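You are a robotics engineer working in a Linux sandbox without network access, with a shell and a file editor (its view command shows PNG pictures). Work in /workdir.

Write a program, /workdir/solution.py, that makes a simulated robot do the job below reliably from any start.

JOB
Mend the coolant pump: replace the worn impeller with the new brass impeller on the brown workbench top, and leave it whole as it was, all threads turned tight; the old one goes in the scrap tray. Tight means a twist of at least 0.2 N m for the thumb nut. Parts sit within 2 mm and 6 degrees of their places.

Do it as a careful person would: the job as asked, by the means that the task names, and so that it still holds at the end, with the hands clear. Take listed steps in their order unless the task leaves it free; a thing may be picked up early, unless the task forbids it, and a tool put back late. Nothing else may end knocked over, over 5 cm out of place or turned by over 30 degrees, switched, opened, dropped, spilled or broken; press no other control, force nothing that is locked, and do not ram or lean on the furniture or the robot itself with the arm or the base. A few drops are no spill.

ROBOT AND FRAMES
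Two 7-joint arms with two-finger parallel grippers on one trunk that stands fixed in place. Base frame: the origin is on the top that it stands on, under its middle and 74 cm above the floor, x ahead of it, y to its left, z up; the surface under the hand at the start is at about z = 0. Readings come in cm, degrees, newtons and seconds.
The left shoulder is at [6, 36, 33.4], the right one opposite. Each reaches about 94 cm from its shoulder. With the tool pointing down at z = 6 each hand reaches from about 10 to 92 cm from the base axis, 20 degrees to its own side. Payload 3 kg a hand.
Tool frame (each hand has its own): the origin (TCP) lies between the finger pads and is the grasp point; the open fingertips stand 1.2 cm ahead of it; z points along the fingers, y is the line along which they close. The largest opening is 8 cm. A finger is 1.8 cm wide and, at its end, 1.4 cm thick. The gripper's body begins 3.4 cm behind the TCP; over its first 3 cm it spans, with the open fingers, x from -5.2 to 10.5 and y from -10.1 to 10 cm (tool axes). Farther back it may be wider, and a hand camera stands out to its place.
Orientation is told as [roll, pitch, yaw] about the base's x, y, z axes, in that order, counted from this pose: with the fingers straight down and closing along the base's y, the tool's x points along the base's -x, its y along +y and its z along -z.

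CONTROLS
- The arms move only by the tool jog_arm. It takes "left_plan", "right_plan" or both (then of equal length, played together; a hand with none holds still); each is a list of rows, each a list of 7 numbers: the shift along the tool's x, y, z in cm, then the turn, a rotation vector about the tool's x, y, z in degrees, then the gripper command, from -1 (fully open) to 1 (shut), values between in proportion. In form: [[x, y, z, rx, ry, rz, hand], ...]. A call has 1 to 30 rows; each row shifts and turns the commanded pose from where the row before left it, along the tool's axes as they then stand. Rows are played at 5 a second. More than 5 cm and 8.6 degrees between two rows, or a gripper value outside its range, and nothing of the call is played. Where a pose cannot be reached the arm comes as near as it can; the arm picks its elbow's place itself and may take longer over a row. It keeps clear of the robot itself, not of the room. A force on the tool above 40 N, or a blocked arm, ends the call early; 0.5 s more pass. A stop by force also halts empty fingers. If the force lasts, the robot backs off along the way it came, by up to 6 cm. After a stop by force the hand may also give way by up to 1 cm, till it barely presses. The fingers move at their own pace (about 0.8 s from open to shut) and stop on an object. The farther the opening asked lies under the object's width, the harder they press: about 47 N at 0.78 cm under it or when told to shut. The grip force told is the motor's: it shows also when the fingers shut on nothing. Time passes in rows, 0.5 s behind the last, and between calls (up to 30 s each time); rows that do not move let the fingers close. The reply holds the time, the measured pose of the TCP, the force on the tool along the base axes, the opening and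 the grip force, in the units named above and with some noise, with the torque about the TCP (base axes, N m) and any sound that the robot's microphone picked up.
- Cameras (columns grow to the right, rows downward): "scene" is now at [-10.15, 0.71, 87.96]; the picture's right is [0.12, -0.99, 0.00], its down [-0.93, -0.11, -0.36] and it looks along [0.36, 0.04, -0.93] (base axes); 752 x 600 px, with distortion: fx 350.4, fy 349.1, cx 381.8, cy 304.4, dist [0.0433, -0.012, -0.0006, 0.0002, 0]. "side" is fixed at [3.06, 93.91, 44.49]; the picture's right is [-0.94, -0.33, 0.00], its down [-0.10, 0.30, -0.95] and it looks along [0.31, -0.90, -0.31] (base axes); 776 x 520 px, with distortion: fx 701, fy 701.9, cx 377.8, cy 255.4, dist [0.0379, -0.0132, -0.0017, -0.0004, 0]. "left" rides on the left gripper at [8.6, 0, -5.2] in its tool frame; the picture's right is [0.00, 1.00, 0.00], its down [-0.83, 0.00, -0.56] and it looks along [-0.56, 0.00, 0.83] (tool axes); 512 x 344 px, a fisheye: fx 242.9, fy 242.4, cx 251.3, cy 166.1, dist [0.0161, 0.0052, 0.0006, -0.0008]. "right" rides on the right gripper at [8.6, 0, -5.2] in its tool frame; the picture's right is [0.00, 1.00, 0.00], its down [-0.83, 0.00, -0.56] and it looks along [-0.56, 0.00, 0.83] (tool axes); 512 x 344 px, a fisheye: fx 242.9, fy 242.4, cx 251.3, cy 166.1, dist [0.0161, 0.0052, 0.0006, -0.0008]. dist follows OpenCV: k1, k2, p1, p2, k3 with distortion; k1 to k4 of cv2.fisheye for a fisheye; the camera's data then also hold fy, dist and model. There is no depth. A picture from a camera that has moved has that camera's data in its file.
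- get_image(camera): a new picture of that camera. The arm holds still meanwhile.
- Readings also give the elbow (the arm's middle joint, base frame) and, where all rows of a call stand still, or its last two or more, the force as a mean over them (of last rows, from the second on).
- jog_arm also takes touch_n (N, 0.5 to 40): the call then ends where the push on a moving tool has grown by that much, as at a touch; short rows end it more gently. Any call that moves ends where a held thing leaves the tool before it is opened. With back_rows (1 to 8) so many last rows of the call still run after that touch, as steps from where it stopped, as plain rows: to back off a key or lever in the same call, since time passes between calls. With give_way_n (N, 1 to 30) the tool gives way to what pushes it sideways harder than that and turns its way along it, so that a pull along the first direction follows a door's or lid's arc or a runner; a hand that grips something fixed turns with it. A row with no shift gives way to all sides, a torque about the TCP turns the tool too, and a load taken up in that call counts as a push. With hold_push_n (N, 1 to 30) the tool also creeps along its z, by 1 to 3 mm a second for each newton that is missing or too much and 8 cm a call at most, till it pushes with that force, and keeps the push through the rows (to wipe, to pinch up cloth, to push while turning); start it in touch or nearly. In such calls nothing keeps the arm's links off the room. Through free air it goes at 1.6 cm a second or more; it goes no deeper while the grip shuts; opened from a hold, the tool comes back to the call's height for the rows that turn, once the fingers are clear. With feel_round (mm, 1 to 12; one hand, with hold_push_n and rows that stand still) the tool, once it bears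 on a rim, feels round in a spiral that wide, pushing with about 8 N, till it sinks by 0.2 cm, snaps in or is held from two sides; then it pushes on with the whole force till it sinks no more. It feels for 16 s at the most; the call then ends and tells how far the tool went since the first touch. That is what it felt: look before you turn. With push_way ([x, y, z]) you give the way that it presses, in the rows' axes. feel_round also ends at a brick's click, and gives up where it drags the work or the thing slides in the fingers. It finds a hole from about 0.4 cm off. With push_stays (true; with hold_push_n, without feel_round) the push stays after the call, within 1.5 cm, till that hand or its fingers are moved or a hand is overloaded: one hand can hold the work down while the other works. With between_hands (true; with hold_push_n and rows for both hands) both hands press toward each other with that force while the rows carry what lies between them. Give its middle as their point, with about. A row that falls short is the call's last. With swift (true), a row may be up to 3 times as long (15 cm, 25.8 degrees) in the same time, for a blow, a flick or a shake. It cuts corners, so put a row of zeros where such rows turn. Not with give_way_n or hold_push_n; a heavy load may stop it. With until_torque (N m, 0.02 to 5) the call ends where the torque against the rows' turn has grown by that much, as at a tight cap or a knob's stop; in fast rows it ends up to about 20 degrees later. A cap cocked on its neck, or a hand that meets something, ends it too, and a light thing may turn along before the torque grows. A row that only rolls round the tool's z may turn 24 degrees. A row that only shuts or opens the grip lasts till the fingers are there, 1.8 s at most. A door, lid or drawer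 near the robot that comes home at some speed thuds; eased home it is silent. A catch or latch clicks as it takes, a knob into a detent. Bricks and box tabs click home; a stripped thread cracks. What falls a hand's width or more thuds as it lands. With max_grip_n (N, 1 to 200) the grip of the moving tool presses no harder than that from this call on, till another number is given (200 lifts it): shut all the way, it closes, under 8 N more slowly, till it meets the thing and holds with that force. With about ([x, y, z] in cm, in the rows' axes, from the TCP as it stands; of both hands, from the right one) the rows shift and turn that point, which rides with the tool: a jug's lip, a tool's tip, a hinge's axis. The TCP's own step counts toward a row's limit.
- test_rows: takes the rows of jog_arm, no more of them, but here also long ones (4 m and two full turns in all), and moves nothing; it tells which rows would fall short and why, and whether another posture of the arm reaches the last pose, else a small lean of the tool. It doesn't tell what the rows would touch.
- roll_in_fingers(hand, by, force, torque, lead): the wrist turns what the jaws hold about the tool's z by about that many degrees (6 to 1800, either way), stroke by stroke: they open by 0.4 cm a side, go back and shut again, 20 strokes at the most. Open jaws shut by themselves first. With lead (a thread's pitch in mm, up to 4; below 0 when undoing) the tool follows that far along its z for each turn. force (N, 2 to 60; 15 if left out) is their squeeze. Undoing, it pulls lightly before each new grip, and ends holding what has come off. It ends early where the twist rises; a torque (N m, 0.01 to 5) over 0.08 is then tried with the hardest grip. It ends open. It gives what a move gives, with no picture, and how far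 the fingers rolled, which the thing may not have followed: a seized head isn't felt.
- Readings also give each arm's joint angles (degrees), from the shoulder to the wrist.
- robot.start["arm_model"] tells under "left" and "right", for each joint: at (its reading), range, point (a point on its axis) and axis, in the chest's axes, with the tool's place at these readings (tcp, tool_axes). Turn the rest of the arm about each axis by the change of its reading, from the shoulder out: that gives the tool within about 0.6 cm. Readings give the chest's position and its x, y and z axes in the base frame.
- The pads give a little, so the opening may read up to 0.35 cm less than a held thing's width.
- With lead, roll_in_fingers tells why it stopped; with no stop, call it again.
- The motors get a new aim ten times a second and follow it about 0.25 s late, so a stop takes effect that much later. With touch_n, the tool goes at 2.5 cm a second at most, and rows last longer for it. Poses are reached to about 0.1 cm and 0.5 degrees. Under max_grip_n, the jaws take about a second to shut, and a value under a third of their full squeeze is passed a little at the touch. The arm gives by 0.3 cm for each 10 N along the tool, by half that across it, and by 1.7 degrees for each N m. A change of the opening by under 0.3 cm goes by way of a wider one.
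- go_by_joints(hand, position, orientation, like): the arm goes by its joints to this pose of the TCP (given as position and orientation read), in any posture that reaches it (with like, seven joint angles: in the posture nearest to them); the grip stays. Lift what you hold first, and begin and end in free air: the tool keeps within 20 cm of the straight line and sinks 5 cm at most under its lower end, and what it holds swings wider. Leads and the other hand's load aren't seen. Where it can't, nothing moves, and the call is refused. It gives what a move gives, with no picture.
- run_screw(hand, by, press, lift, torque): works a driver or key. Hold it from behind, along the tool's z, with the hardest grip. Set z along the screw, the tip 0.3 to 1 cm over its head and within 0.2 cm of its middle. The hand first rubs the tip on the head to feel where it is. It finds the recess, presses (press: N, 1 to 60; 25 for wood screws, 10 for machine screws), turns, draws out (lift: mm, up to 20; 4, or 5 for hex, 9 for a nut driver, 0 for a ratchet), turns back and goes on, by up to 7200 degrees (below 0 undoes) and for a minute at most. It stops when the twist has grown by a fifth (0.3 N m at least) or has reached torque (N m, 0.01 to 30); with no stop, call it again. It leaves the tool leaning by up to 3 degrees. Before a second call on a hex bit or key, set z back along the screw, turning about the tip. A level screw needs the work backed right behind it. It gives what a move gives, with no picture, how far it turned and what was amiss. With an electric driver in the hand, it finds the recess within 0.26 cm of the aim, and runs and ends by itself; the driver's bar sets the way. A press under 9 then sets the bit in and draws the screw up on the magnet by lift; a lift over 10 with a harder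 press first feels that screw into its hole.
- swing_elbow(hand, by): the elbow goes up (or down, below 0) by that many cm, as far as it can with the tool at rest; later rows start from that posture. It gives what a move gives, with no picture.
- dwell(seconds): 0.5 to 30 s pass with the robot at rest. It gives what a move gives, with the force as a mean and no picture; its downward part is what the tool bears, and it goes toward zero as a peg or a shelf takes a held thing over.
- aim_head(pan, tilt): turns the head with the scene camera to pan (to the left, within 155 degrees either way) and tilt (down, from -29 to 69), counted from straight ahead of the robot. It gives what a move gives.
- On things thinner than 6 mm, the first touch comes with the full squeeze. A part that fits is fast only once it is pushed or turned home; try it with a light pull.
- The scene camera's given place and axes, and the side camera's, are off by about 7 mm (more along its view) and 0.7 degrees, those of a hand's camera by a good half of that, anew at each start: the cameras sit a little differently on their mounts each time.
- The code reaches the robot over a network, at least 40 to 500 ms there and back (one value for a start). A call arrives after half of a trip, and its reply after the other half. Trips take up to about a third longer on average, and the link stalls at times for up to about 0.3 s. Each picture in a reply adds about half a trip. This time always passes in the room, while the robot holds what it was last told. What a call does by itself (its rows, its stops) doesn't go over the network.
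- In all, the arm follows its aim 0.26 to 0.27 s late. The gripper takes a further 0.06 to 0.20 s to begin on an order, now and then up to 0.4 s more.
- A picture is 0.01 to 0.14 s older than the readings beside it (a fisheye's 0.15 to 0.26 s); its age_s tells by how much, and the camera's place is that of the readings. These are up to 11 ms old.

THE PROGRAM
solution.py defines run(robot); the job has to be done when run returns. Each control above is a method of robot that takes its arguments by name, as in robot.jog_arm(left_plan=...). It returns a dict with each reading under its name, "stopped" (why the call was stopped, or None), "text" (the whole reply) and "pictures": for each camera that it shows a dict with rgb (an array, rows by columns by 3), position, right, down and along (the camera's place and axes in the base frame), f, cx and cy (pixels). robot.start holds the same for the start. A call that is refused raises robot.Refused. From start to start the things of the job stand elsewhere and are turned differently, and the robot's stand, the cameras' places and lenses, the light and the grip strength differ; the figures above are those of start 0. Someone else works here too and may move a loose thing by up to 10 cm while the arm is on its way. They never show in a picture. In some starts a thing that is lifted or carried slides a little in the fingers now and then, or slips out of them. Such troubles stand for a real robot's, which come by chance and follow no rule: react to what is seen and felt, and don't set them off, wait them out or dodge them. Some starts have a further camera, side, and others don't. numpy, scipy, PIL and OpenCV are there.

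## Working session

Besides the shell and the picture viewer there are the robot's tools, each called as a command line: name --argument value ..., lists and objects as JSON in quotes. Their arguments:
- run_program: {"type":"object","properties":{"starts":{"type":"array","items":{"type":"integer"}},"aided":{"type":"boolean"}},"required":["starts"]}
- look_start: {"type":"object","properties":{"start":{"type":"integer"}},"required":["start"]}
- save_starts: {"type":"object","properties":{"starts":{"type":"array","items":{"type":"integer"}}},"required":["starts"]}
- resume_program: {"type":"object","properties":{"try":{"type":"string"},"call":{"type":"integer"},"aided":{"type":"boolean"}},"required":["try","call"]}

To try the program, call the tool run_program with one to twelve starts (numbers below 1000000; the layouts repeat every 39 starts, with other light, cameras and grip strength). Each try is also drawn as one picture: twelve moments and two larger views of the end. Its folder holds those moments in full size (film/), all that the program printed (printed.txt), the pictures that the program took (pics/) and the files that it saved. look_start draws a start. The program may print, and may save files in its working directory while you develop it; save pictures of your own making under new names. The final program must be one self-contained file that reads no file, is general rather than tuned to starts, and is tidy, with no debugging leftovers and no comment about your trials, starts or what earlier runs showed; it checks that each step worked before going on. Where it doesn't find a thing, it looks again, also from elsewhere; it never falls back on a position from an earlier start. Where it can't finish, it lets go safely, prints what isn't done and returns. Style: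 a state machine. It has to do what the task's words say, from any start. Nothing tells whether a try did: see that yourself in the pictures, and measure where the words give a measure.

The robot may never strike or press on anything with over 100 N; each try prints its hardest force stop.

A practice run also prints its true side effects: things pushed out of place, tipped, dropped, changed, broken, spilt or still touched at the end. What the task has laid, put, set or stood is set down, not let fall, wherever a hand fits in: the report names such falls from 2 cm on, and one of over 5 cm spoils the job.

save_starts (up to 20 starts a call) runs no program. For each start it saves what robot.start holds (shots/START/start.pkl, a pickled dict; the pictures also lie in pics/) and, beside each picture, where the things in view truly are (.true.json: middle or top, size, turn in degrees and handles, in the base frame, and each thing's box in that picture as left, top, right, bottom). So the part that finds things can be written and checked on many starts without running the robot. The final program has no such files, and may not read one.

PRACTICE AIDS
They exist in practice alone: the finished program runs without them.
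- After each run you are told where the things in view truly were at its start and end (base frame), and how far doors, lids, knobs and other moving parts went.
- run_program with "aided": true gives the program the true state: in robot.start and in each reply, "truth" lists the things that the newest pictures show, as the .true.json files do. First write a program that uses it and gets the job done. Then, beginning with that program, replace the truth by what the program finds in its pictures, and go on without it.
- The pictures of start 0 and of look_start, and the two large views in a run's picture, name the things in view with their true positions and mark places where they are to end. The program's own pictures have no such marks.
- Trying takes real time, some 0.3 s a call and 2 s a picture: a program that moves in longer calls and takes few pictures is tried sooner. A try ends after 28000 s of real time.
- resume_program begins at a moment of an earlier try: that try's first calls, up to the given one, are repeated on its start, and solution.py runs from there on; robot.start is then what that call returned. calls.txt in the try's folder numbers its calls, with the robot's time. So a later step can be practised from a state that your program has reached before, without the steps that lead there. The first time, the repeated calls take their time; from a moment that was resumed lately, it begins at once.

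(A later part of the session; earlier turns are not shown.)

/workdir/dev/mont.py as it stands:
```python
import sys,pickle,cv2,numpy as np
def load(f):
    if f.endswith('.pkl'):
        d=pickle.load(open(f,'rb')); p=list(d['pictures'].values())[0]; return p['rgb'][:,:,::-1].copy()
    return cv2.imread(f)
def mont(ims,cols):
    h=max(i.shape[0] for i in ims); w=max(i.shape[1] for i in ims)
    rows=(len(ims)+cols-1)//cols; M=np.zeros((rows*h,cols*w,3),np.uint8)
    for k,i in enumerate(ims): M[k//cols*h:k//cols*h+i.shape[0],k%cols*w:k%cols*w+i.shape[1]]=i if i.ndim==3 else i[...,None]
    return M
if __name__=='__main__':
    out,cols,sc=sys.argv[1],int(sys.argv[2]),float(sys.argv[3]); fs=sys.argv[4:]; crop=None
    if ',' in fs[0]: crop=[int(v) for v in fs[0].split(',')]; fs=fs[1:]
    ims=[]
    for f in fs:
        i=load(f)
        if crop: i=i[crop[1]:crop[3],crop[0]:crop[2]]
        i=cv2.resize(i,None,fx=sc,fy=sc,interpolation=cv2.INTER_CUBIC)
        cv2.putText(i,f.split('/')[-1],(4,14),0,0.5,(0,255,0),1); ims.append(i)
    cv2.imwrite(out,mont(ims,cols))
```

```bash
cd /workdir; cat runs/014_start5/printed.txt | cut -c1-300 | head -45; tail -5 runs/014_start5/calls.txt | cut -c1-200; sed -n 160,215p runs/014_start5/calls.txt | cut -c1-160
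```

```text
grip 3.6 | t 625.4 p [27.53 -9.64  9.91] o [-0.3, -0.1, -90.4] F [-0.38, 0.08, 0.21] T [0.04, 0.01, -0.01] gap 3.62 0.2 q7 -29.9 
   truth thumb nut [27.5, -9.8, 9.3] 90.0 0
move -> [27.5 -9.8 10.1] | t 626.7 p [27.46 -9.8   9.81] o [0.0, 0.4, -89.9] F [0.2, 0.2, -0.4] T [0.0, 0.0, 0.03] gap 3.62 0.0 q7 -28.5 
back | t 628.6 p [27.39 -9.7   9.92] o [0.1, -0.3, 45.5] F [-0.2, -1.0, -0.2] T [0.0, -0.03, 0.05] gap 3.62 0.0 q7 95.2 
shut | t 631.0 p [27.46 -9.83  9.91] o [0.0, -0.2, 45.2] F [2.01, -2.15, -0.21] T [0.01, 0.01, -0.01] gap 2.66 8.1 q7 94.9 
turn | t 634.2 p [27.45 -9.74  9.8 ] o [-0.2, 0.0, 134.5] F [1.6, 0.7, 2.8] T [-0.01, 0.02, 0.01] gap 2.66 7.5 q7 -153.3 
   truth thumb nut [27.5, -9.8, 9.2] -171.0 0
back | t 638.4 p [27.49 -9.75  9.85] o [-0.1, 0.0, 45.2] F [0.2, -0.2, 0.1] T [-0.03, 0.01, 0.01] gap 3.54 0.0 q7 94.4 
shut | t 640.7 p [27.52 -9.77  9.86] o [-0.1, -0.3, 45.1] F [0.12, 0.02, 0.05] T [0.04, -0.03, 0.01] gap 2.63 12.7 q7 94.8 
turn | t 643.9 p [27.46 -9.77  9.81] o [-0.1, 0.0, 134.6] F [3.0, -1.6, 0.4] T [-0.02, -0.05, -0.01] gap 2.67 12.3 q7 -153.2 
   truth thumb nut [27.5, -9.8, 9.1] -81.0 0
back | t 648.1 p [27.46 -9.65  9.77] o [0.0, -0.2, 45.7] F [-0.2, 0.0, 0.0] T [0.0, 0.01, -0.02] gap 3.53 0.1 q7 95.1 
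shut | t 650.4 p [27.51 -9.76  9.83] o [-0.1, -0.2, 45.3] F [1.94, -1.76, 0.04] T [0.01, -0.01, 0.0] gap 2.63 11.5 q7 94.8 
turn | t 653.5 p [27.49 -9.78  9.71] o [-0.1, 0.0, 134.9] F [0.5, 0.8, 3.2] T [0.01, -0.02, -0.03] gap 2.63 12.6 q7 -152.6 
   truth thumb nut [27.5, -9.8, 9.0] 10.0 0
back | t 657.7 p [27.43 -9.75  9.63] o [-0.1, 0.0, 45.9] F [-0.4, -0.1, 0.2] T [-0.03, 0.02, -0.02] gap 3.62 0.0 q7 94.9 
shut | t 660.1 p [27.47 -9.85  9.66] o [-0.1, 0.0, 45.3] F [1.19, -1.22, 0.12] T [-0.02, -0.04, -0.01] gap 2.68 9.3 q7 94.4 
turn | t 663.2 p [27.53 -9.82  9.58] o [-0.1, 0.1, 134.5] F [2.6, -6.1, -0.4] T [0.0, -0.04, 0.01] gap 2.68 9.2 q7 -152.5 
   truth thumb nut [27.5, -9.8, 9.0] 100.0 0
back | t 667.8 p [27.42 -9.83  9.47] o [0.2, -0.1, 45.3] F [-0.1, 0.6, -0.3] T [-0.01, 0.0, -0.01] gap 3.57 0.0 q7 94.5 
shut | t 670.2 p [27.52 -9.75  9.48] o [0.1, 0.0, 45.3] F [1.72, -1.64, -0.07] T [0.05, 0.02, 0.03] gap 2.64 11.6 q7 94.4 
turn | t 673.4 p [27.47 -9.78  9.42] o [-0.1, 0.2, 134.4] F [3.7, -2.5, 0.6] T [-0.04, -0.01, -0.04] gap 2.64 11.4 q7 -151.3 
   truth thumb nut [27.5, -9.8, 8.9] -171.0 0
back | t 677.9 p [27.41 -9.73  9.32] o [0.1, -0.3, 45.5] F [-0.2, 0.4, 0.3] T [-0.03, 0.02, -0.04] gap 3.64 0.1 q7 96.4 
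shut | t 680.9 p [27.44 -9.86  9.37] o [-0.1, -0.2, 45.1] F [1.92, -1.69, -0.03] T [0.03, 0.03, -0.01] gap 2.65 8.1 q7 96.1 
turn | t 684.0 p [27.47 -9.78  9.3 ] o [-0.2, -0.1, 134.4] F [2.9, -1.7, 0.5] T [-0.01, -0.02, 0.0] gap 2.64 8.5 q7 -150.5 
   truth thumb nut [27.5, -9.8, 8.8] -80.0 0
back | t 688.1 p [27.35 -9.74  9.31] o [-0.1, -0.1, 45.7] F [0.0, 0.4, 0.3] T [0.02, -0.02, 0.0] gap 3.55 0.1 q7 95.9 
shut | t 690.3 p [27.49 -9.81  9.36] o [0.1, 0.0, 45.3] F [1.63, -1.09, 1.23] T [-0.01, -0.04, -0.02] gap 2.61 11.2 q7 95.3 
turn | t 693.5 p [27.51 -9.83  9.25] o [-0.3, 0.2, 134.6] F [1.0, -2.7, 1.6] T [-0.05, 0.01, -0.03] gap 2.61 11.3 q7 -149.7 
   truth thumb nut [27.5, -9.8, 8.7] 10.0 0
back | t 698.0 p [27.45 -9.72  9.06] o [0.2, 0.0, 45.6] F [-0.6, -1.2, 0.1] T [-0.02, 0.03, -0.02] gap 3.64 0.1 q7 96.5 
shut | t 700.1 p [27.49 -9.81  9.11] o [0.1, 0.0, 45.3] F [1.26, -1.27, 0.25] T [0.01, -0.03, -0.01] gap 2.64 6.7 q7 96.3 
turn | t 703.2 p [27.48 -9.77  9.06] o [-0.1, 0.1, 134.5] F [3.7, -2.2, 0.1] T [-0.02, -0.03, -0.01] gap 2.64 6.7 q7 -149.0 
   truth thumb nut [27.5, -9.8, 8.7] 102.0 0
back | t 707.4 p [27.41 -9.85  9.08] o [0.1, -0.2, 45.6] F [-0.1, -1.1, -0.1] T [0.0, -0.04, 0.0] gap 3.55 0.0 q7 96.5 
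shut | t 709.7 p [27.52 -9.78  9.09] o [0.0, -0.2, 45.3] F [1.76, -1.58, 0.11] T [0.02, 0.01, 0.0] gap 2.65 9.9 q7 96.2 
turn | t 712.9 p [27.48 -9.77  9.03] o [-0.1, 0.0, 134.5] F [2.8, -0.7, 2.9] T [0.0, 0.03, 0.06] gap 2.65 8.7 q7 -149.3 
   truth thumb nut [27.5, -9.8, 8.6] -168.0 0
back | t 716.8 p [25.83 -9.51  8.97] o [0.2, 0.6, -14.9] F [-2.3, 0.1, 1.5] T [-0.04, 0.02, -0.07] gap 3.64 0.0 q7 42.8 STOP stopped in row 13 (left hand): the force on the tool passed its limit at 54 N (the reading
shut | t 719.9 p [25.43 -9.28  8.79] o [0.6, 0.7, -14.8] F [-4.31, 3.15, 0.78] T [-0.02, -0.1, 0.03] gap 1.04 3.8 q7 43.5 
turn | t 720.9 p [25.33 -9.35  8.75] o [0.4, 0.7, -17.6] F [0.3, 0.0, -0.3] T [-0.03, 0.02, 0.01] gap 0.02 11.2 q7 41.3 STOP stopped in row 2 (left hand): the held thing left the tool; the commanded pose is now the 
   truth thumb nut [27.5, -9.8, 8.6] -142.0 0
back | t 723.9 p [ 23.96 -10.07   8.96] o [1.0, 0.3, 54.6] F [6.4, 12.2, 5.8] T [0.06, -0.26, 0.19] gap 3.64 0.0 q7 107.8 STOP stopped in row 6 (left hand): the force on the tool passed its limit at 45 N (the readings
shut | t 725.9 p [ 23.76 -10.2    8.83] o [0.8, -0.1, 53.6] F [0.24, 0.13, 0.67] T [0.0, -0.02, 0.01] gap 0.0 34.1 q7 107.9 
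252 766.0 s jog_arm
253 767.0 s jog_arm
254 768.0 s jog_arm
255 768.9 s jog_arm
256 769.2 s get_image
160 615.4 s jog_arm
161 615.6 s get_image
162 617.3 s jog_arm
163 618.2 s jog_arm
164 619.2 s jog_arm
165 621.0 s jog_arm
166 623.8 s jog_arm
167 625.4 s jog_arm
168 625.6 s get_image
169 626.7 s jog_arm
170 628.6 s jog_arm
171 631.0 s jog_arm
172 634.2 s jog_arm
173 634.4 s get_image
174 638.4 s jog_arm
175 640.7 s jog_arm
176 643.9 s jog_arm
177 644.1 s get_image
178 648.1 s jog_arm
179 650.4 s jog_arm
180 653.5 s jog_arm
181 653.8 s get_image
182 657.7 s jog_arm
183 660.1 s jog_arm
184 663.2 s jog_arm
185 663.5 s get_image
186 667.8 s jog_arm
187 670.2 s jog_arm
188 673.4 s jog_arm
189 673.6 s get_image
190 677.9 s jog_arm
191 680.9 s jog_arm
192 684.0 s jog_arm
193 684.2 s get_image
194 688.1 s jog_arm
195 690.3 s jog_arm
196 693.5 s jog_arm
197 693.7 s get_image
198 698.0 s jog_arm
199 700.1 s jog_arm
200 703.2 s jog_arm
201 703.5 s get_image
202 707.4 s jog_arm
203 709.7 s jog_arm
204 712.9 s jog_arm
205 713.2 s get_image
206 716.8 s jog_arm
207 719.9 s jog_arm
208 720.9 s jog_arm
209 721.2 s get_image
210 723.9 s jog_arm
211 725.9 s jog_arm
212 726.8 s jog_arm
213 727.8 s jog_arm
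214 728.8 s jog_arm
215 729.7 s jog_arm
```

View /workdir/start0/pics/000_scene.png

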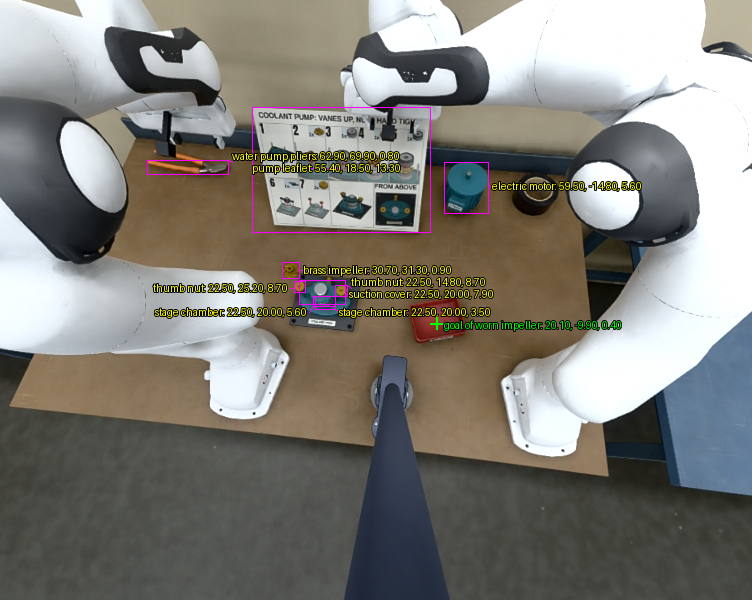

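```bash
cd /workdir; ls my runs/003_start5 runs/003_start5/pics runs/014_start5 shots/5 shots/5/pics; cat shots/5/pics/*scene.true.json | head -c 4000
```

```text
my:
a.png
b.png

runs/003_start5:
calls.txt
film
film.png
imp0.pkl
imp1.pkl
imp2.pkl
imp3.pkl
leaf0.pkl
leaf1.pkl
p0.pkl
p135.pkl
p180.pkl
p45.pkl
p90.pkl
pics
printed.txt
solution.py

runs/003_start5/pics:
000_left.json
000_left.png
000_right.json
000_right.png
000_scene.json
000_scene.png
000_side.json
000_side.png
002_left.json
002_left.png
004_left.json
004_left.png
008_left.json
008_left.png
011_left.json
011_left.png
015_left.json
015_left.png
018_left.json
018_left.png
022_left.json
022_left.png
026_left.json
026_left.png
028_left.json
028_left.png
031_left.json
031_left.png
033_left.json
033_left.png

runs/014_start5:
calls.txt
film
film.png
m.pkl
m0.pkl
pics
printed.txt
solution.py

shots/5:
pics
start.pkl

shots/5/pics:
000_left.json
000_left.png
000_left.true.json
000_right.json
000_right.png
000_right.true.json
000_scene.json
000_scene.png
000_scene.true.json
000_side.json
000_side.png
000_side.true.json
{"time_s": 0.0, "things": [{"name": "brass impeller", "centre": [26.5, -0.6, 0.9], "size": [4.7, 4.7, 1.7], "yaw": -44.0, "tilt": 0, "foot_top_z": [0.0, 1.7], "box": [285, 401, 302, 419]}, {"name": "stage chamber", "centre": [27.5, -15.0, 3.5], "size": [5.8, 5.8, 2.5], "yaw": -90.0, "tilt": 0, "foot_top_z": [2.2, 4.7], "box": [326, 372, 347, 385]}, {"name": "stage chamber", "centre": [27.5, -15.0, 5.6], "size": [5.8, 5.8, 2.5], "yaw": -90.0, "tilt": 0, "foot_top_z": [4.4, 6.9], "box": [326, 368, 346, 382]}, {"name": "suction cover", "centre": [27.5, -15.0, 7.9], "size": [12.2, 5.8, 2.6], "yaw": -90.0, "tilt": 0, "foot_top_z": [6.6, 9.2], "box": [316, 357, 354, 382]}, {"name": "thumb nut", "centre":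 [27.5, -9.8, 8.7], "size": [2.7, 2.7, 1.6], "yaw": -90.0, "tilt": 0, "foot_top_z": [7.9, 9.5], "box": [311, 371, 322, 381]}, {"name": "thumb nut", "centre": [27.5, -20.2, 8.7], "size": [2.7, 2.7, 1.6], "yaw": -90.0, "tilt": 0, "foot_top_z": [7.9, 9.5], "box": [345, 350, 356, 360]}, {"name": "scrap", "top": [31.7, -35.8, 0.4], "size": [12.4, 9.4], "yaw": -122.0}, {"name": "pump leaflet", "centre": [59.1, -17.3, 13.3], "size": [42.0, 19.3, 26.5], "yaw": -96.0, "tilt": 0, "foot_top_z": [0.0, 26.5], "box": [192, 209, 364, 351]}, {"name": "electric motor", "centre": [64.5, -49.8, 5.6], "size": [11.0, 12.1, 11.2], "yaw": -110.0, "tilt": 0, "foot_top_z": [0.0, 11.2], "box": [350, 222, 382, 260]}, {"name": "scrap tray", "centre": [31.7, -35.8, 1.5], "size": [13.0, 10.0, 3.0], "yaw": -122.0, "tilt": 0, "foot_top_z": [0.0, 3.0], "box": [367, 313, 409, 346]}]}
```

```bash
cd /workdir; ls runs/004_start5 runs/006_start5 runs/007_start5 runs/008_start5 runs/009_start5 runs/012_start5 runs/013_start5 | tr '\n' ' '; python dev/mont.py my/a.png 3 1 runs/003_start5/p0.pkl runs/003_start5/p90.pkl runs/003_start5/p180.pkl runs/003_start5/imp0.pkl runs/003_start5/imp2.pkl runs/003_start5/imp3.pkl runs/007_start5/c1.pkl runs/007_start5/c5.pkl runs/007_start5/c9.pkl
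```

```text
runs/004_start5: calls.txt film film.png n0.pkl n1.pkl n2.pkl n2s.pkl pics printed.txt solution.py  runs/006_start5: calls.txt film film.png h0.pkl h1.pkl h1s.pkl h2.pkl h3.pkl h4.pkl h5.pkl pics printed.txt solution.py  runs/007_start5: c0.pkl c1.pkl c2.pkl c3.pkl c3s.pkl c4.pkl c5.pkl c6.pkl c7.pkl c8.pkl c8s.pkl c9.pkl calls.txt d0.pkl d1.pkl film film.png h5.pkl pics printed.txt solution.py  runs/008_start5: calls.txt e0.pkl e1.pkl e2.pkl e3.pkl e3s.pkl e4.pkl e5.pkl e6.pkl e7.pkl e7s.pkl e8.pkl e9.pkl f0.pkl f1.pkl f1s.pkl film film.png pics printed.txt solution.py  runs/009_start5: calls.txt film film.png g0.pkl g1.pkl g2.pkl g3.pkl g4.pkl g5.pkl g6.pkl g7.pkl g7s.pkl g8.pkl g9.pkl ga.pkl gb.pkl pics printed.txt s105.pkl s120.pkl s60.pkl s75.pkl s90.pkl solution.py  runs/012_start5: calls.txt film film.png j0.pkl j1.pkl j2.pkl j3.pkl j4.pkl j5.pkl pics printed.txt solution.py  runs/013_start5: calls.txt film film.png j5.pkl k0.pkl k1.pkl k1s.pkl k2.pkl k3.pkl k4.pkl k5.pkl pics printed.txt solution.py 
```

View /workdir/my/a.png

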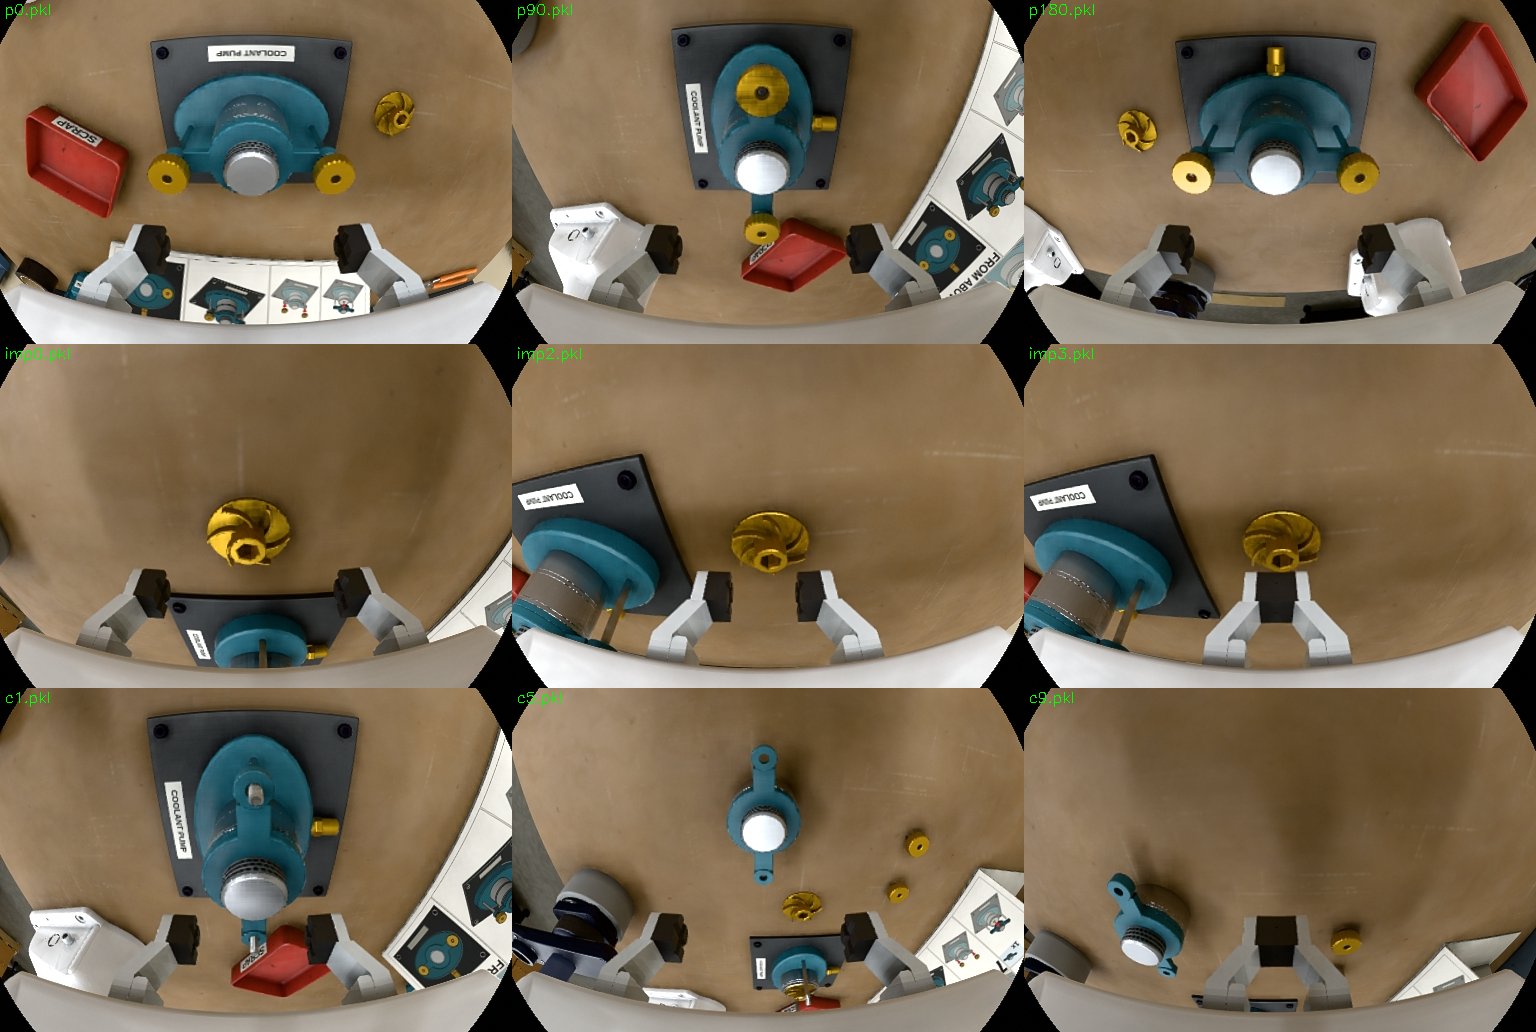

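```bash
cd /workdir; python dev/mont.py my/a.png 3 1 runs/008_start5/e{0,1,2,3,4,5,6,7,8,9}.pkl runs/008_start5/f{0,1}.pkl; python dev/mont.py my/b.png 3 1 runs/009_start5/g{0,1,2,3,4,5}.pkl runs/012_start5/j{1,3}.pkl runs/013_start5/k{0,1,3,5}.pkl
```

```text
(no output)
```

View /workdir/my/a.png

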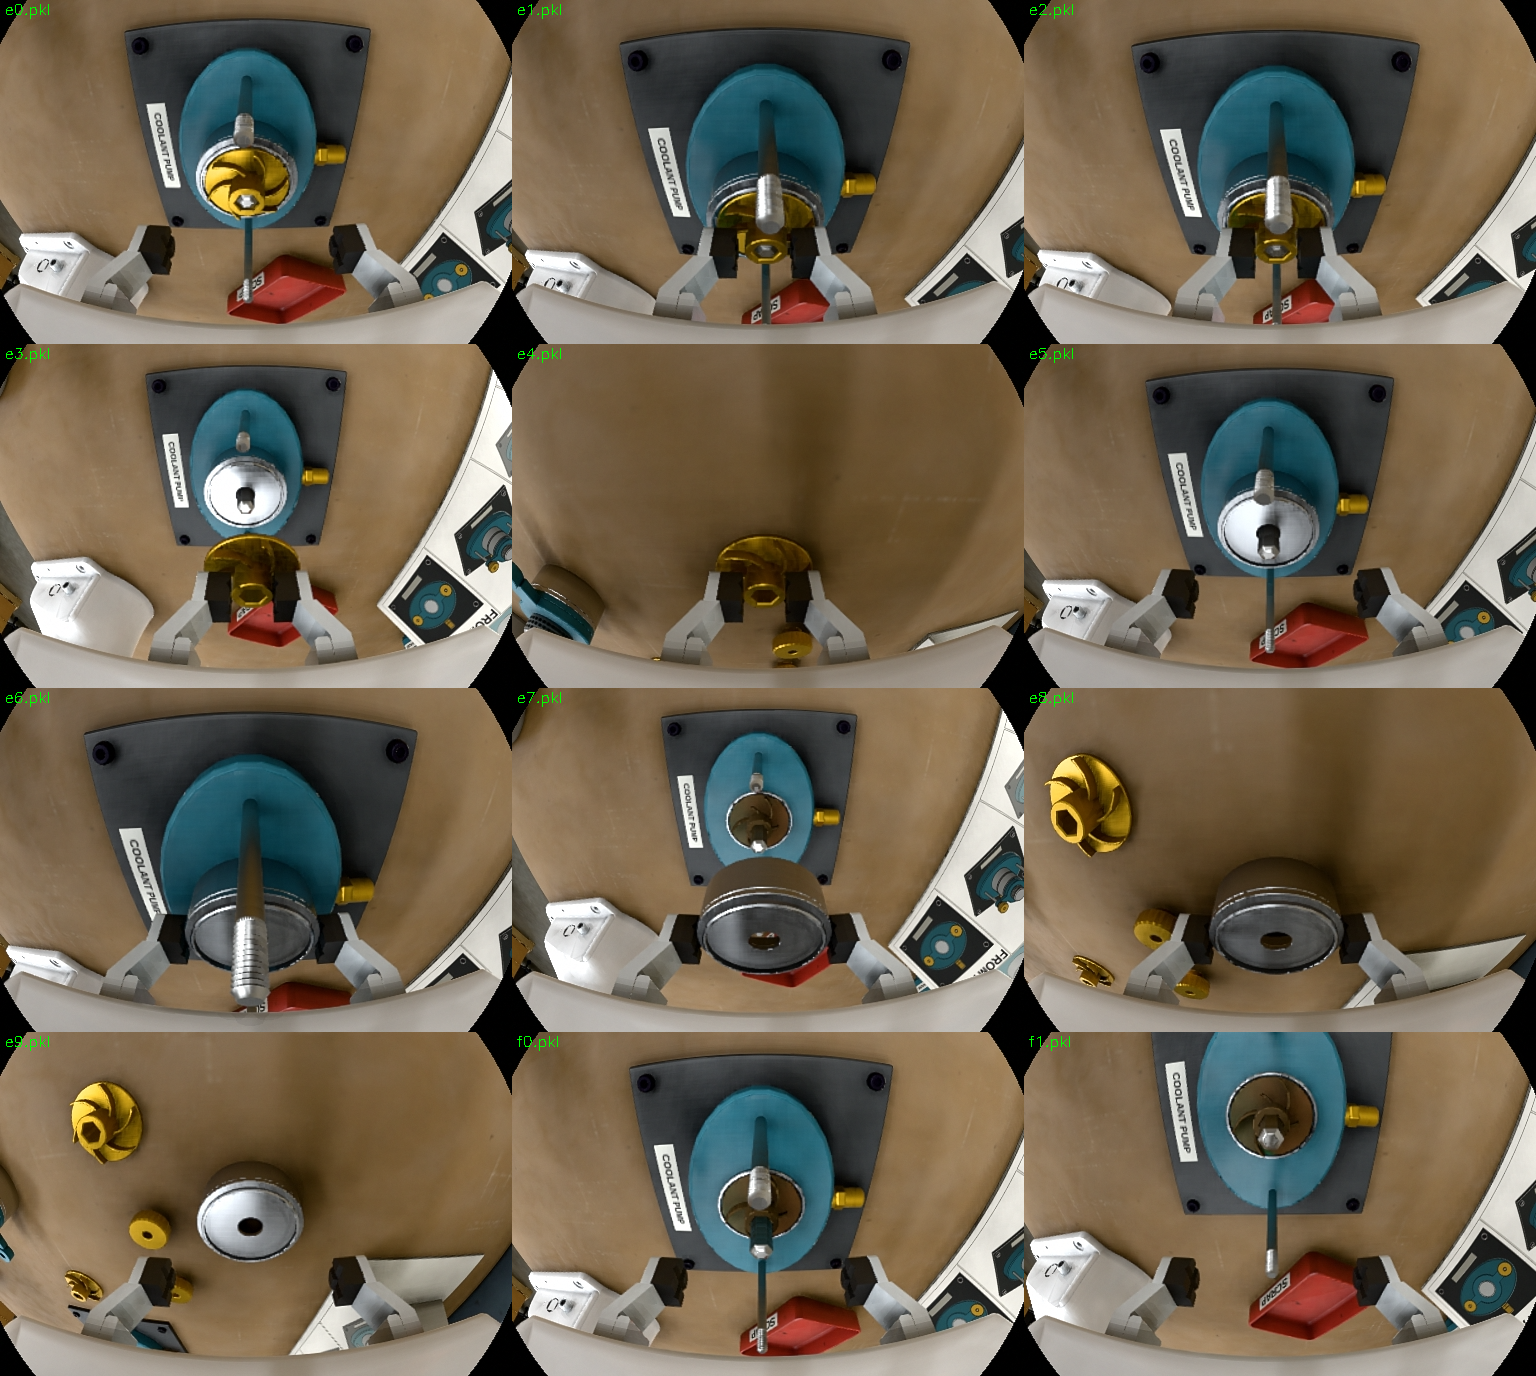

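View /workdir/my/b.png

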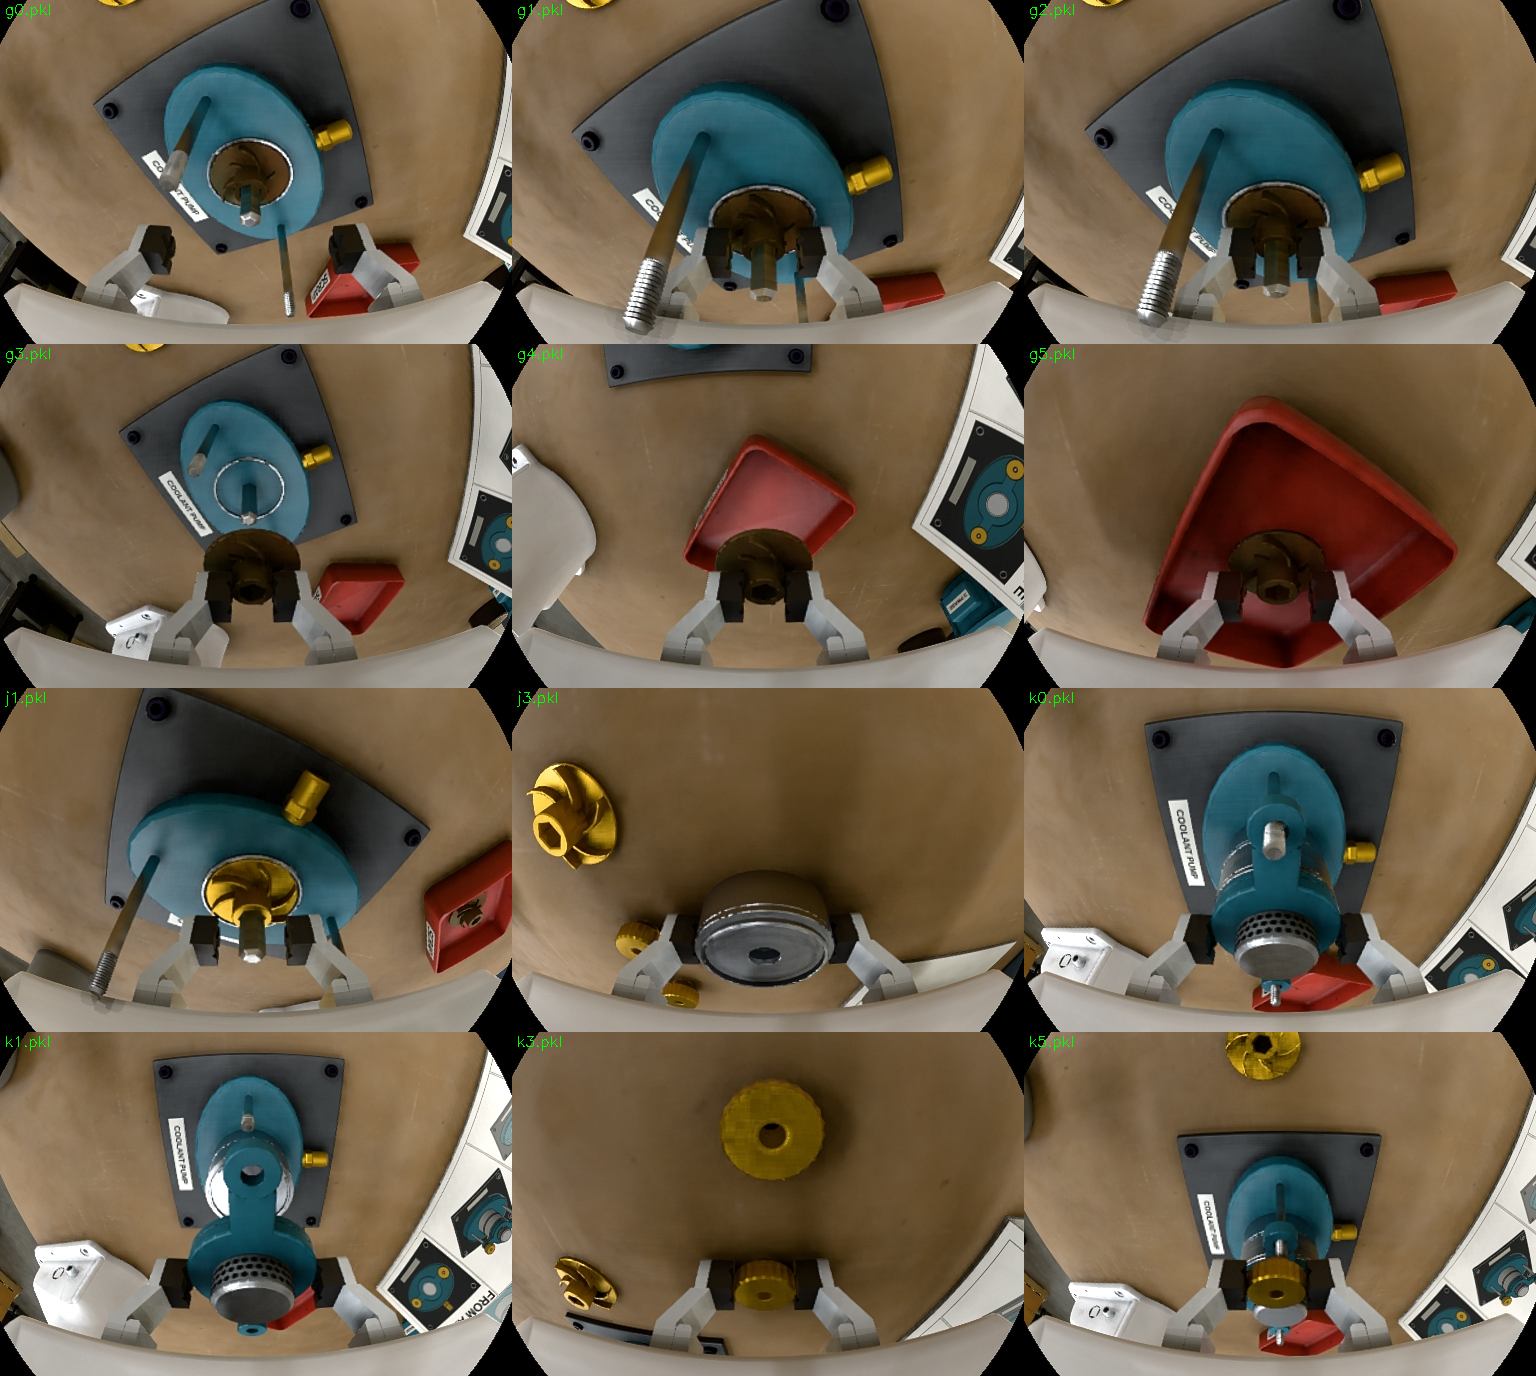

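```bash
cd /workdir; cat > dev/layouts.py <<'E'
import json,glob,numpy as np
def things(s):
    T={}
    for f in glob.glob(f'/workdir/shots/{s}/pics/*.true.json'):
        for t in json.load(open(f))['things']:
            T[(t['name'],tuple(t.get('centre',t.get('top'))))]=t
    return list(T.values())
if __name__=='__main__':
  for s in range(39):
    T=things(s); g=lambda n:[t for t in T if t['name']==n]
    c=g('suction cover'); 
    if not c: print(s,'no cover',[t['name'] for t in T]); continue
    c=c[0]; P=np.array(c['centre'][:2]); u=np.array([np.cos(np.radians(c['yaw'])),np.sin(np.radians(c['yaw']))])
    L=g('pump leaflet')[0]; lu=np.array([np.cos(np.radians(L['yaw'])),np.sin(np.radians(L['yaw']))]); ln=np.array([-lu[1],lu[0]])
    def d(p):
        q=p-L['centre'][:2]; return np.hypot(max(abs(q@lu)-21,0),max(abs(q@ln)-9.65,0))
    tr=g('scrap tray'); im=[t for t in g('brass impeller') if t['centre'][2]<2]
    o=f"{s:2d} P{P} y{c['yaw']:.0f} ch{len(g('stage chamber'))} leaf nut {min(d(P+5.2*u),d(P-5.2*u)):.1f} ctr {d(P):.1f}"
    if tr: t=np.array(tr[0]['centre'][:2]); o+=f" tray {t} L{np.hypot(*(t-[6,36])):.0f} R{np.hypot(*(t-[6,-36])):.0f} leaf{d(t):.0f}"
    if im: t=np.array(im[0]['centre'][:2]); o+=f" imp {t} L{np.hypot(*(t-[6,36])):.0f} R{np.hypot(*(t-[6,-36])):.0f} P{np.hypot(*(t-P)):.0f} post{np.hypot(*t):.0f} leaf{d(t):.0f}"
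    print(o)
E
python dev/layouts.py; ls shots/*/pics/*side.png | wc -l; python dev/mont.py my/a.png 2 1 shots/5/pics/000_side.png shots/5/pics/000_scene.png shots/11/pics/000_scene.png shots/23/pics/000_scene.png
```

```text
 0 P[22.5 20. ] y-90 ch2 leaf nut 22.9 ctr 23.1 imp [30.7 31.3] L25 R72 P14 post44 leaf14
 1 P[ 30.1 -19.4] y-45 ch2 leaf nut 15.4 ctr 16.7 tray [ 53.9 -39.7] L90 R48 leaf23 imp [ 12.8 -15.1] L52 R22 P18 post20 leaf22
 2 P[ 22.5 -10. ] y-90 ch2 leaf nut 25.5 ctr 25.9 tray [ 33.4 -30.1] L72 R28 leaf14 imp [15.5  7.5] L30 R45 P19 post17 leaf34
 3 P[ 30.  -19.5] y-45 ch2 leaf nut 22.9 ctr 23.3 tray [ 47.9 -41.4] L88 R42 leaf28 imp [14.3 -8.3] L45 R29 P19 post17 leaf25
 4 P[ 30.  -19.5] y-45 ch2 leaf nut 17.3 ctr 18.2 tray [ 52.3 -41.8] L91 R47 leaf26 imp [21.7 -8. ] L47 R32 P14 post23 leaf14
 5 P[ 27.5 -15. ] y-90 ch2 leaf nut 21.5 ctr 22.0 tray [ 31.7 -35.8] L76 R26 leaf16 imp [26.5 -0.6] L42 R41 P14 post27 leaf25
 6 P[ 27.5 -15. ] y-90 ch2 leaf nut 14.2 ctr 15.5 tray [ 35.  -39.5] L81 R29 leaf15 imp [24.5  1.9] L39 R42 P17 post25 leaf22
 7 P[ 22.5 -10. ] y-90 ch2 leaf nut 24.6 ctr 25.7 tray [ 26.9 -37.5] L76 R21 leaf28 imp [  9.7 -12.1] L48 R24 P13 post16 leaf39
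 8 P[ 30.1 -19.4] y-45 ch2 leaf nut 15.7 ctr 16.6 tray [ 43.7 -40.2] L85 R38 leaf26 imp [ 16.1 -14.2] L51 R24 P15 post21 leaf20
 9 P[ 30.  -19.5] y-45 ch2 leaf nut 13.3 ctr 14.2 tray [ 41.1 -35.6] L80 R35 leaf21 imp [ 9.4 -8.1] L44 R28 P24 post12 leaf17
10 P[ 30.1 -19.4] y-45 ch2 leaf nut 17.2 ctr 18.7 tray [ 43.1 -37.7] L83 R37 leaf29 imp [10.6 -5.3] L42 R31 P24 post12 leaf16
11 P[ 27.5 -15. ] y-90 ch2 leaf nut 16.3 ctr 17.3 tray [ 26.8 -38.7] L78 R21 leaf15 imp [36.1  3.4] L44 R50 P20 post36 leaf12
12 P[ 27.5 -20. ] y-90 ch2 leaf nut 21.8 ctr 22.8 tray [ 45.8 -47.4] L92 R41 leaf16 imp [15.6 -0.6] L38 R37 P23 post16 leaf30
13 P[ 22.5 -20. ] y-90 ch2 leaf nut 20.3 ctr 21.6 tray [ 24.6 -38.9] L77 R19 leaf17 imp [9.9 0.1] L36 R36 P24 post10 leaf39
14 P[ 27.5 -15. ] y-90 ch2 leaf nut 13.9 ctr 15.0 tray [ 29.8 -38.6] L78 R24 leaf21 imp [27.2  5.2] L37 R46 P20 post28 leaf20
15 P[ 30.  -19.5] y-45 ch2 leaf nut 11.6 ctr 13.0 tray [ 57.4 -35.1] L88 R51 leaf16 imp [19.3 -8.9] L47 R30 P15 post21 leaf9
16 P[ 30.  -19.5] y-45 ch2 leaf nut 19.2 ctr 21.0 tray [ 52.2 -39.7] L89 R46 leaf30 imp [ 15.6 -13.2] L50 R25 P16 post20 leaf21
17 P[ 27.5 -15. ] y-90 ch2 leaf nut 24.9 ctr 24.9 tray [ 36.8 -37.3] L80 R31 leaf17 imp [13.3 -1.9] L39 R35 P19 post13 leaf39
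18 P[ 27.5 -20. ] y-90 ch2 leaf nut 23.7 ctr 24.1 tray [ 33.4 -45.3] L86 R29 leaf19 imp [33.1 -5.5] L50 R41 P16 post34 leaf20
19 P[ 27.5 -20. ] y-90 ch2 leaf nut 22.2 ctr 22.5 tray [ 36.6 -39.6] L82 R31 leaf17 imp [ 12.6 -12.4] L49 R25 P17 post18 leaf37
20 P[ 27.5 -15. ] y-90 ch2 leaf nut 24.0 ctr 24.3 tray [ 36.4 -34.8] L77 R30 leaf17 imp [24.1  2.1] L38 R42 P17 post24 leaf27
21 P[ 27.5 -25. ] y-90 ch2 leaf nut 20.5 ctr 21.9 tray [ 28.3 -49.3] L88 R26 leaf27 imp [37.9 -0.8] L49 R48 P26 post38 leaf12
22 P[ 27.5 -15. ] y-90 ch2 leaf nut 21.5 ctr 21.6 tray [ 35.5 -34.4] L76 R30 leaf14 imp [26.5  9.5] L34 R50 P25 post28 leaf23
23 P[ 27.5 -20. ] y-90 ch2 leaf nut 21.8 ctr 21.8 tray [ 28.1 -43.7] L83 R23 leaf22 imp [29.   2.2] L41 R45 P22 post29 leaf20
24 P[ 30.  -19.5] y-45 ch2 leaf nut 20.7 ctr 22.2 tray [ 48.3 -40.7] L88 R43 leaf32 imp [ 11.  -20.3] L57 R16 P19 post23 leaf32
25 P[ 27.5 -15. ] y-90 ch2 leaf nut 22.1 ctr 22.7 tray [ 27.1 -34.2] L73 R21 leaf25 imp [25.5 -0.8] L42 R40 P14 post26 leaf23
26 P[ 27.5 -15. ] y-90 ch2 leaf nut 23.5 ctr 24.6 tray [ 31.2 -41.3] L81 R26 leaf19 imp [14.8  4.4] L33 R41 P23 post15 leaf41
27 P[ 30.  -19.5] y-45 ch2 leaf nut 13.9 ctr 14.8 tray [ 54.5 -39.8] L90 R49 leaf21 imp [16.2 -6.1] L43 R32 P19 post17 leaf11
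28 P[ 27.5 -15. ] y-90 ch2 leaf nut 20.1 ctr 21.4 imp [16.7 -4.7] L42 R33 P15 post17 leaf35
29 P[ 22.5 -25. ] y-90 ch2 leaf nut 22.8 ctr 22.9 tray [ 33.2 -56.2] L96 R34 leaf19 imp [16.  -8.8] L46 R29 P17 post18 leaf30
30 P[ 30.  -19.5] y-45 ch2 leaf nut 18.3 ctr 19.7 tray [ 59.5 -30.1] L85 R54 leaf16 imp [18.   1.4] L37 R39 P24 post18 leaf8
31 P[ 27.5 -15. ] y-90 ch2 leaf nut 20.1 ctr 20.3 tray [ 32.5 -45.1] L85 R28 leaf20 imp [36.4  3.6] L44 R50 P21 post37 leaf10
32 P[ 27.5 -20. ] y-90 ch2 leaf nut 17.3 ctr 18.5 tray [ 34.4 -45.4] L86 R30 leaf12 imp [26.1  2.4] L39 R43 P22 post26 leaf25
33 P[ 30.  -19.5] y-45 ch2 leaf nut 17.1 ctr 17.2 tray [ 42.2 -36.6] L81 R36 leaf21 imp [16.6 -9.2] L46 R29 P17 post19 leaf19
34 P[ 30.1 -19.4] y-45 ch2 leaf nut 24.0 ctr 24.3 tray [ 45.  -41.6] L87 R39 leaf29 imp [21.6 -5.2] L44 R35 P17 post22 leaf21
35 P[ 30.1 -19.4] y-45 ch2 leaf nut 18.2 ctr 19.1 tray [ 45.6 -38.6] L84 R40 leaf18 imp [15.6 -0.5] L38 R37 P24 post16 leaf20
36 P[ 22.5 -20. ] y-90 ch2 leaf nut 25.8 ctr 26.4 tray [ 34.1 -40.7] L82 R28 leaf18 imp [32.2 -7.2] L51 R39 P16 post33 leaf15
37 P[ 27.5 -25. ] y-90 ch2 leaf nut 18.0 ctr 18.1 tray [ 30.7 -48.5] L88 R28 leaf16 imp [ 19.1 -10.3] L48 R29 P17 post22 leaf26
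38 P[ 30.  -19.5] y-45 ch2 leaf nut 12.3 ctr 13.6 tray [ 56.4 -35.2] L87 R50 leaf16 imp [ 18.4 -10.9] L49 R28 P14 post21 leaf12
39
```

View /workdir/my/a.png

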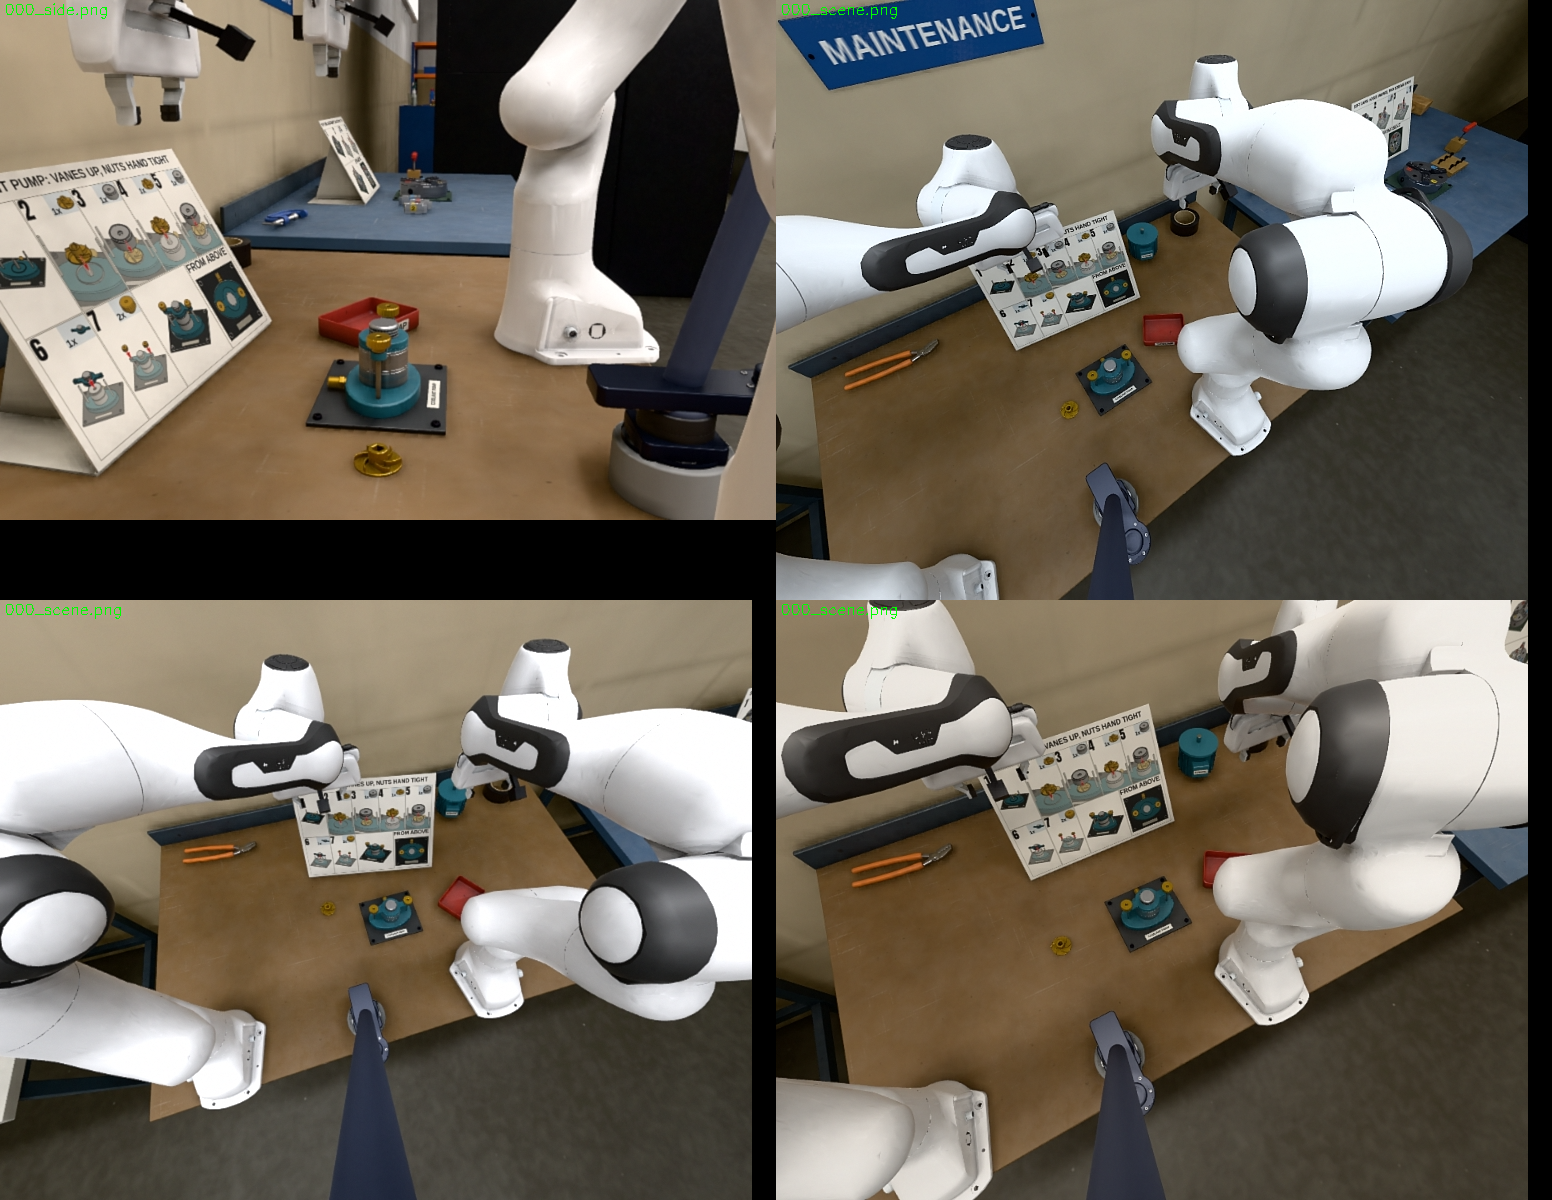

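```bash
cd /workdir; cat > dev/t1.py <<'E'
import pickle,numpy as np,cv2,sys
sys.path.insert(0,'dev'); from mont import mont
def project(pic,P):
    d=P-np.array(pic['position']); x=d@np.array(pic['right']); y=d@np.array(pic['down']); z=d@np.array(pic['along'])
    k=pic['dist']
    if pic['model']=='fisheye':
        r=np.hypot(x,y)+1e-9; t=np.arctan2(r,z); t2=t*t; s=t*(1+t2*(k[0]+t2*(k[1]+t2*(k[2]+t2*k[3]))))/r; a,b=x*s,y*s
    else:
        x=x/z;y=y/z;r2=x*x+y*y; s=1+r2*(k[0]+r2*(k[1]+r2*k[4])); a=x*s+2*k[2]*x*y+k[3]*(r2+2*x*x); b=y*s+k[2]*(r2+2*y*y)+2*k[3]*x*y
    return np.stack([pic['f']*a+pic['cx'],pic['fy']*b+pic['cy']],-1)
if __name__=='__main__':
  ims=[]
  for s in [0,1,4,9,10,13,15,24,27,30,38,29]:
    st=pickle.load(open(f'shots/{s}/start.pkl','rb')); pic=st['pictures']['scene']
    X,Y=np.meshgrid(np.arange(85,-15,-.3),np.arange(75,-75,-.3),indexing='ij')
    uv=project(pic,np.stack([X,Y,0*X],-1)).astype(np.float32)
    im=cv2.remap(pic['rgb'][:,:,::-1],uv[...,0],uv[...,1],cv2.INTER_LINEAR)
    for b in (36,-36):
        for r in (31,77): cv2.circle(im,(int((75-b)/.3),int(79/.3)),int(r/.3),(0,255,0) if b>0 else (255,255,0),1)
    cv2.putText(im,str(s)+' '+str(st['head pan, tilt']),(5,20),0,.6,(0,0,255),2); ims.append(im)
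  cv2.imwrite('my/a.png',mont(ims,3))
E
python dev/t1.py
```

```text
(no output)
```

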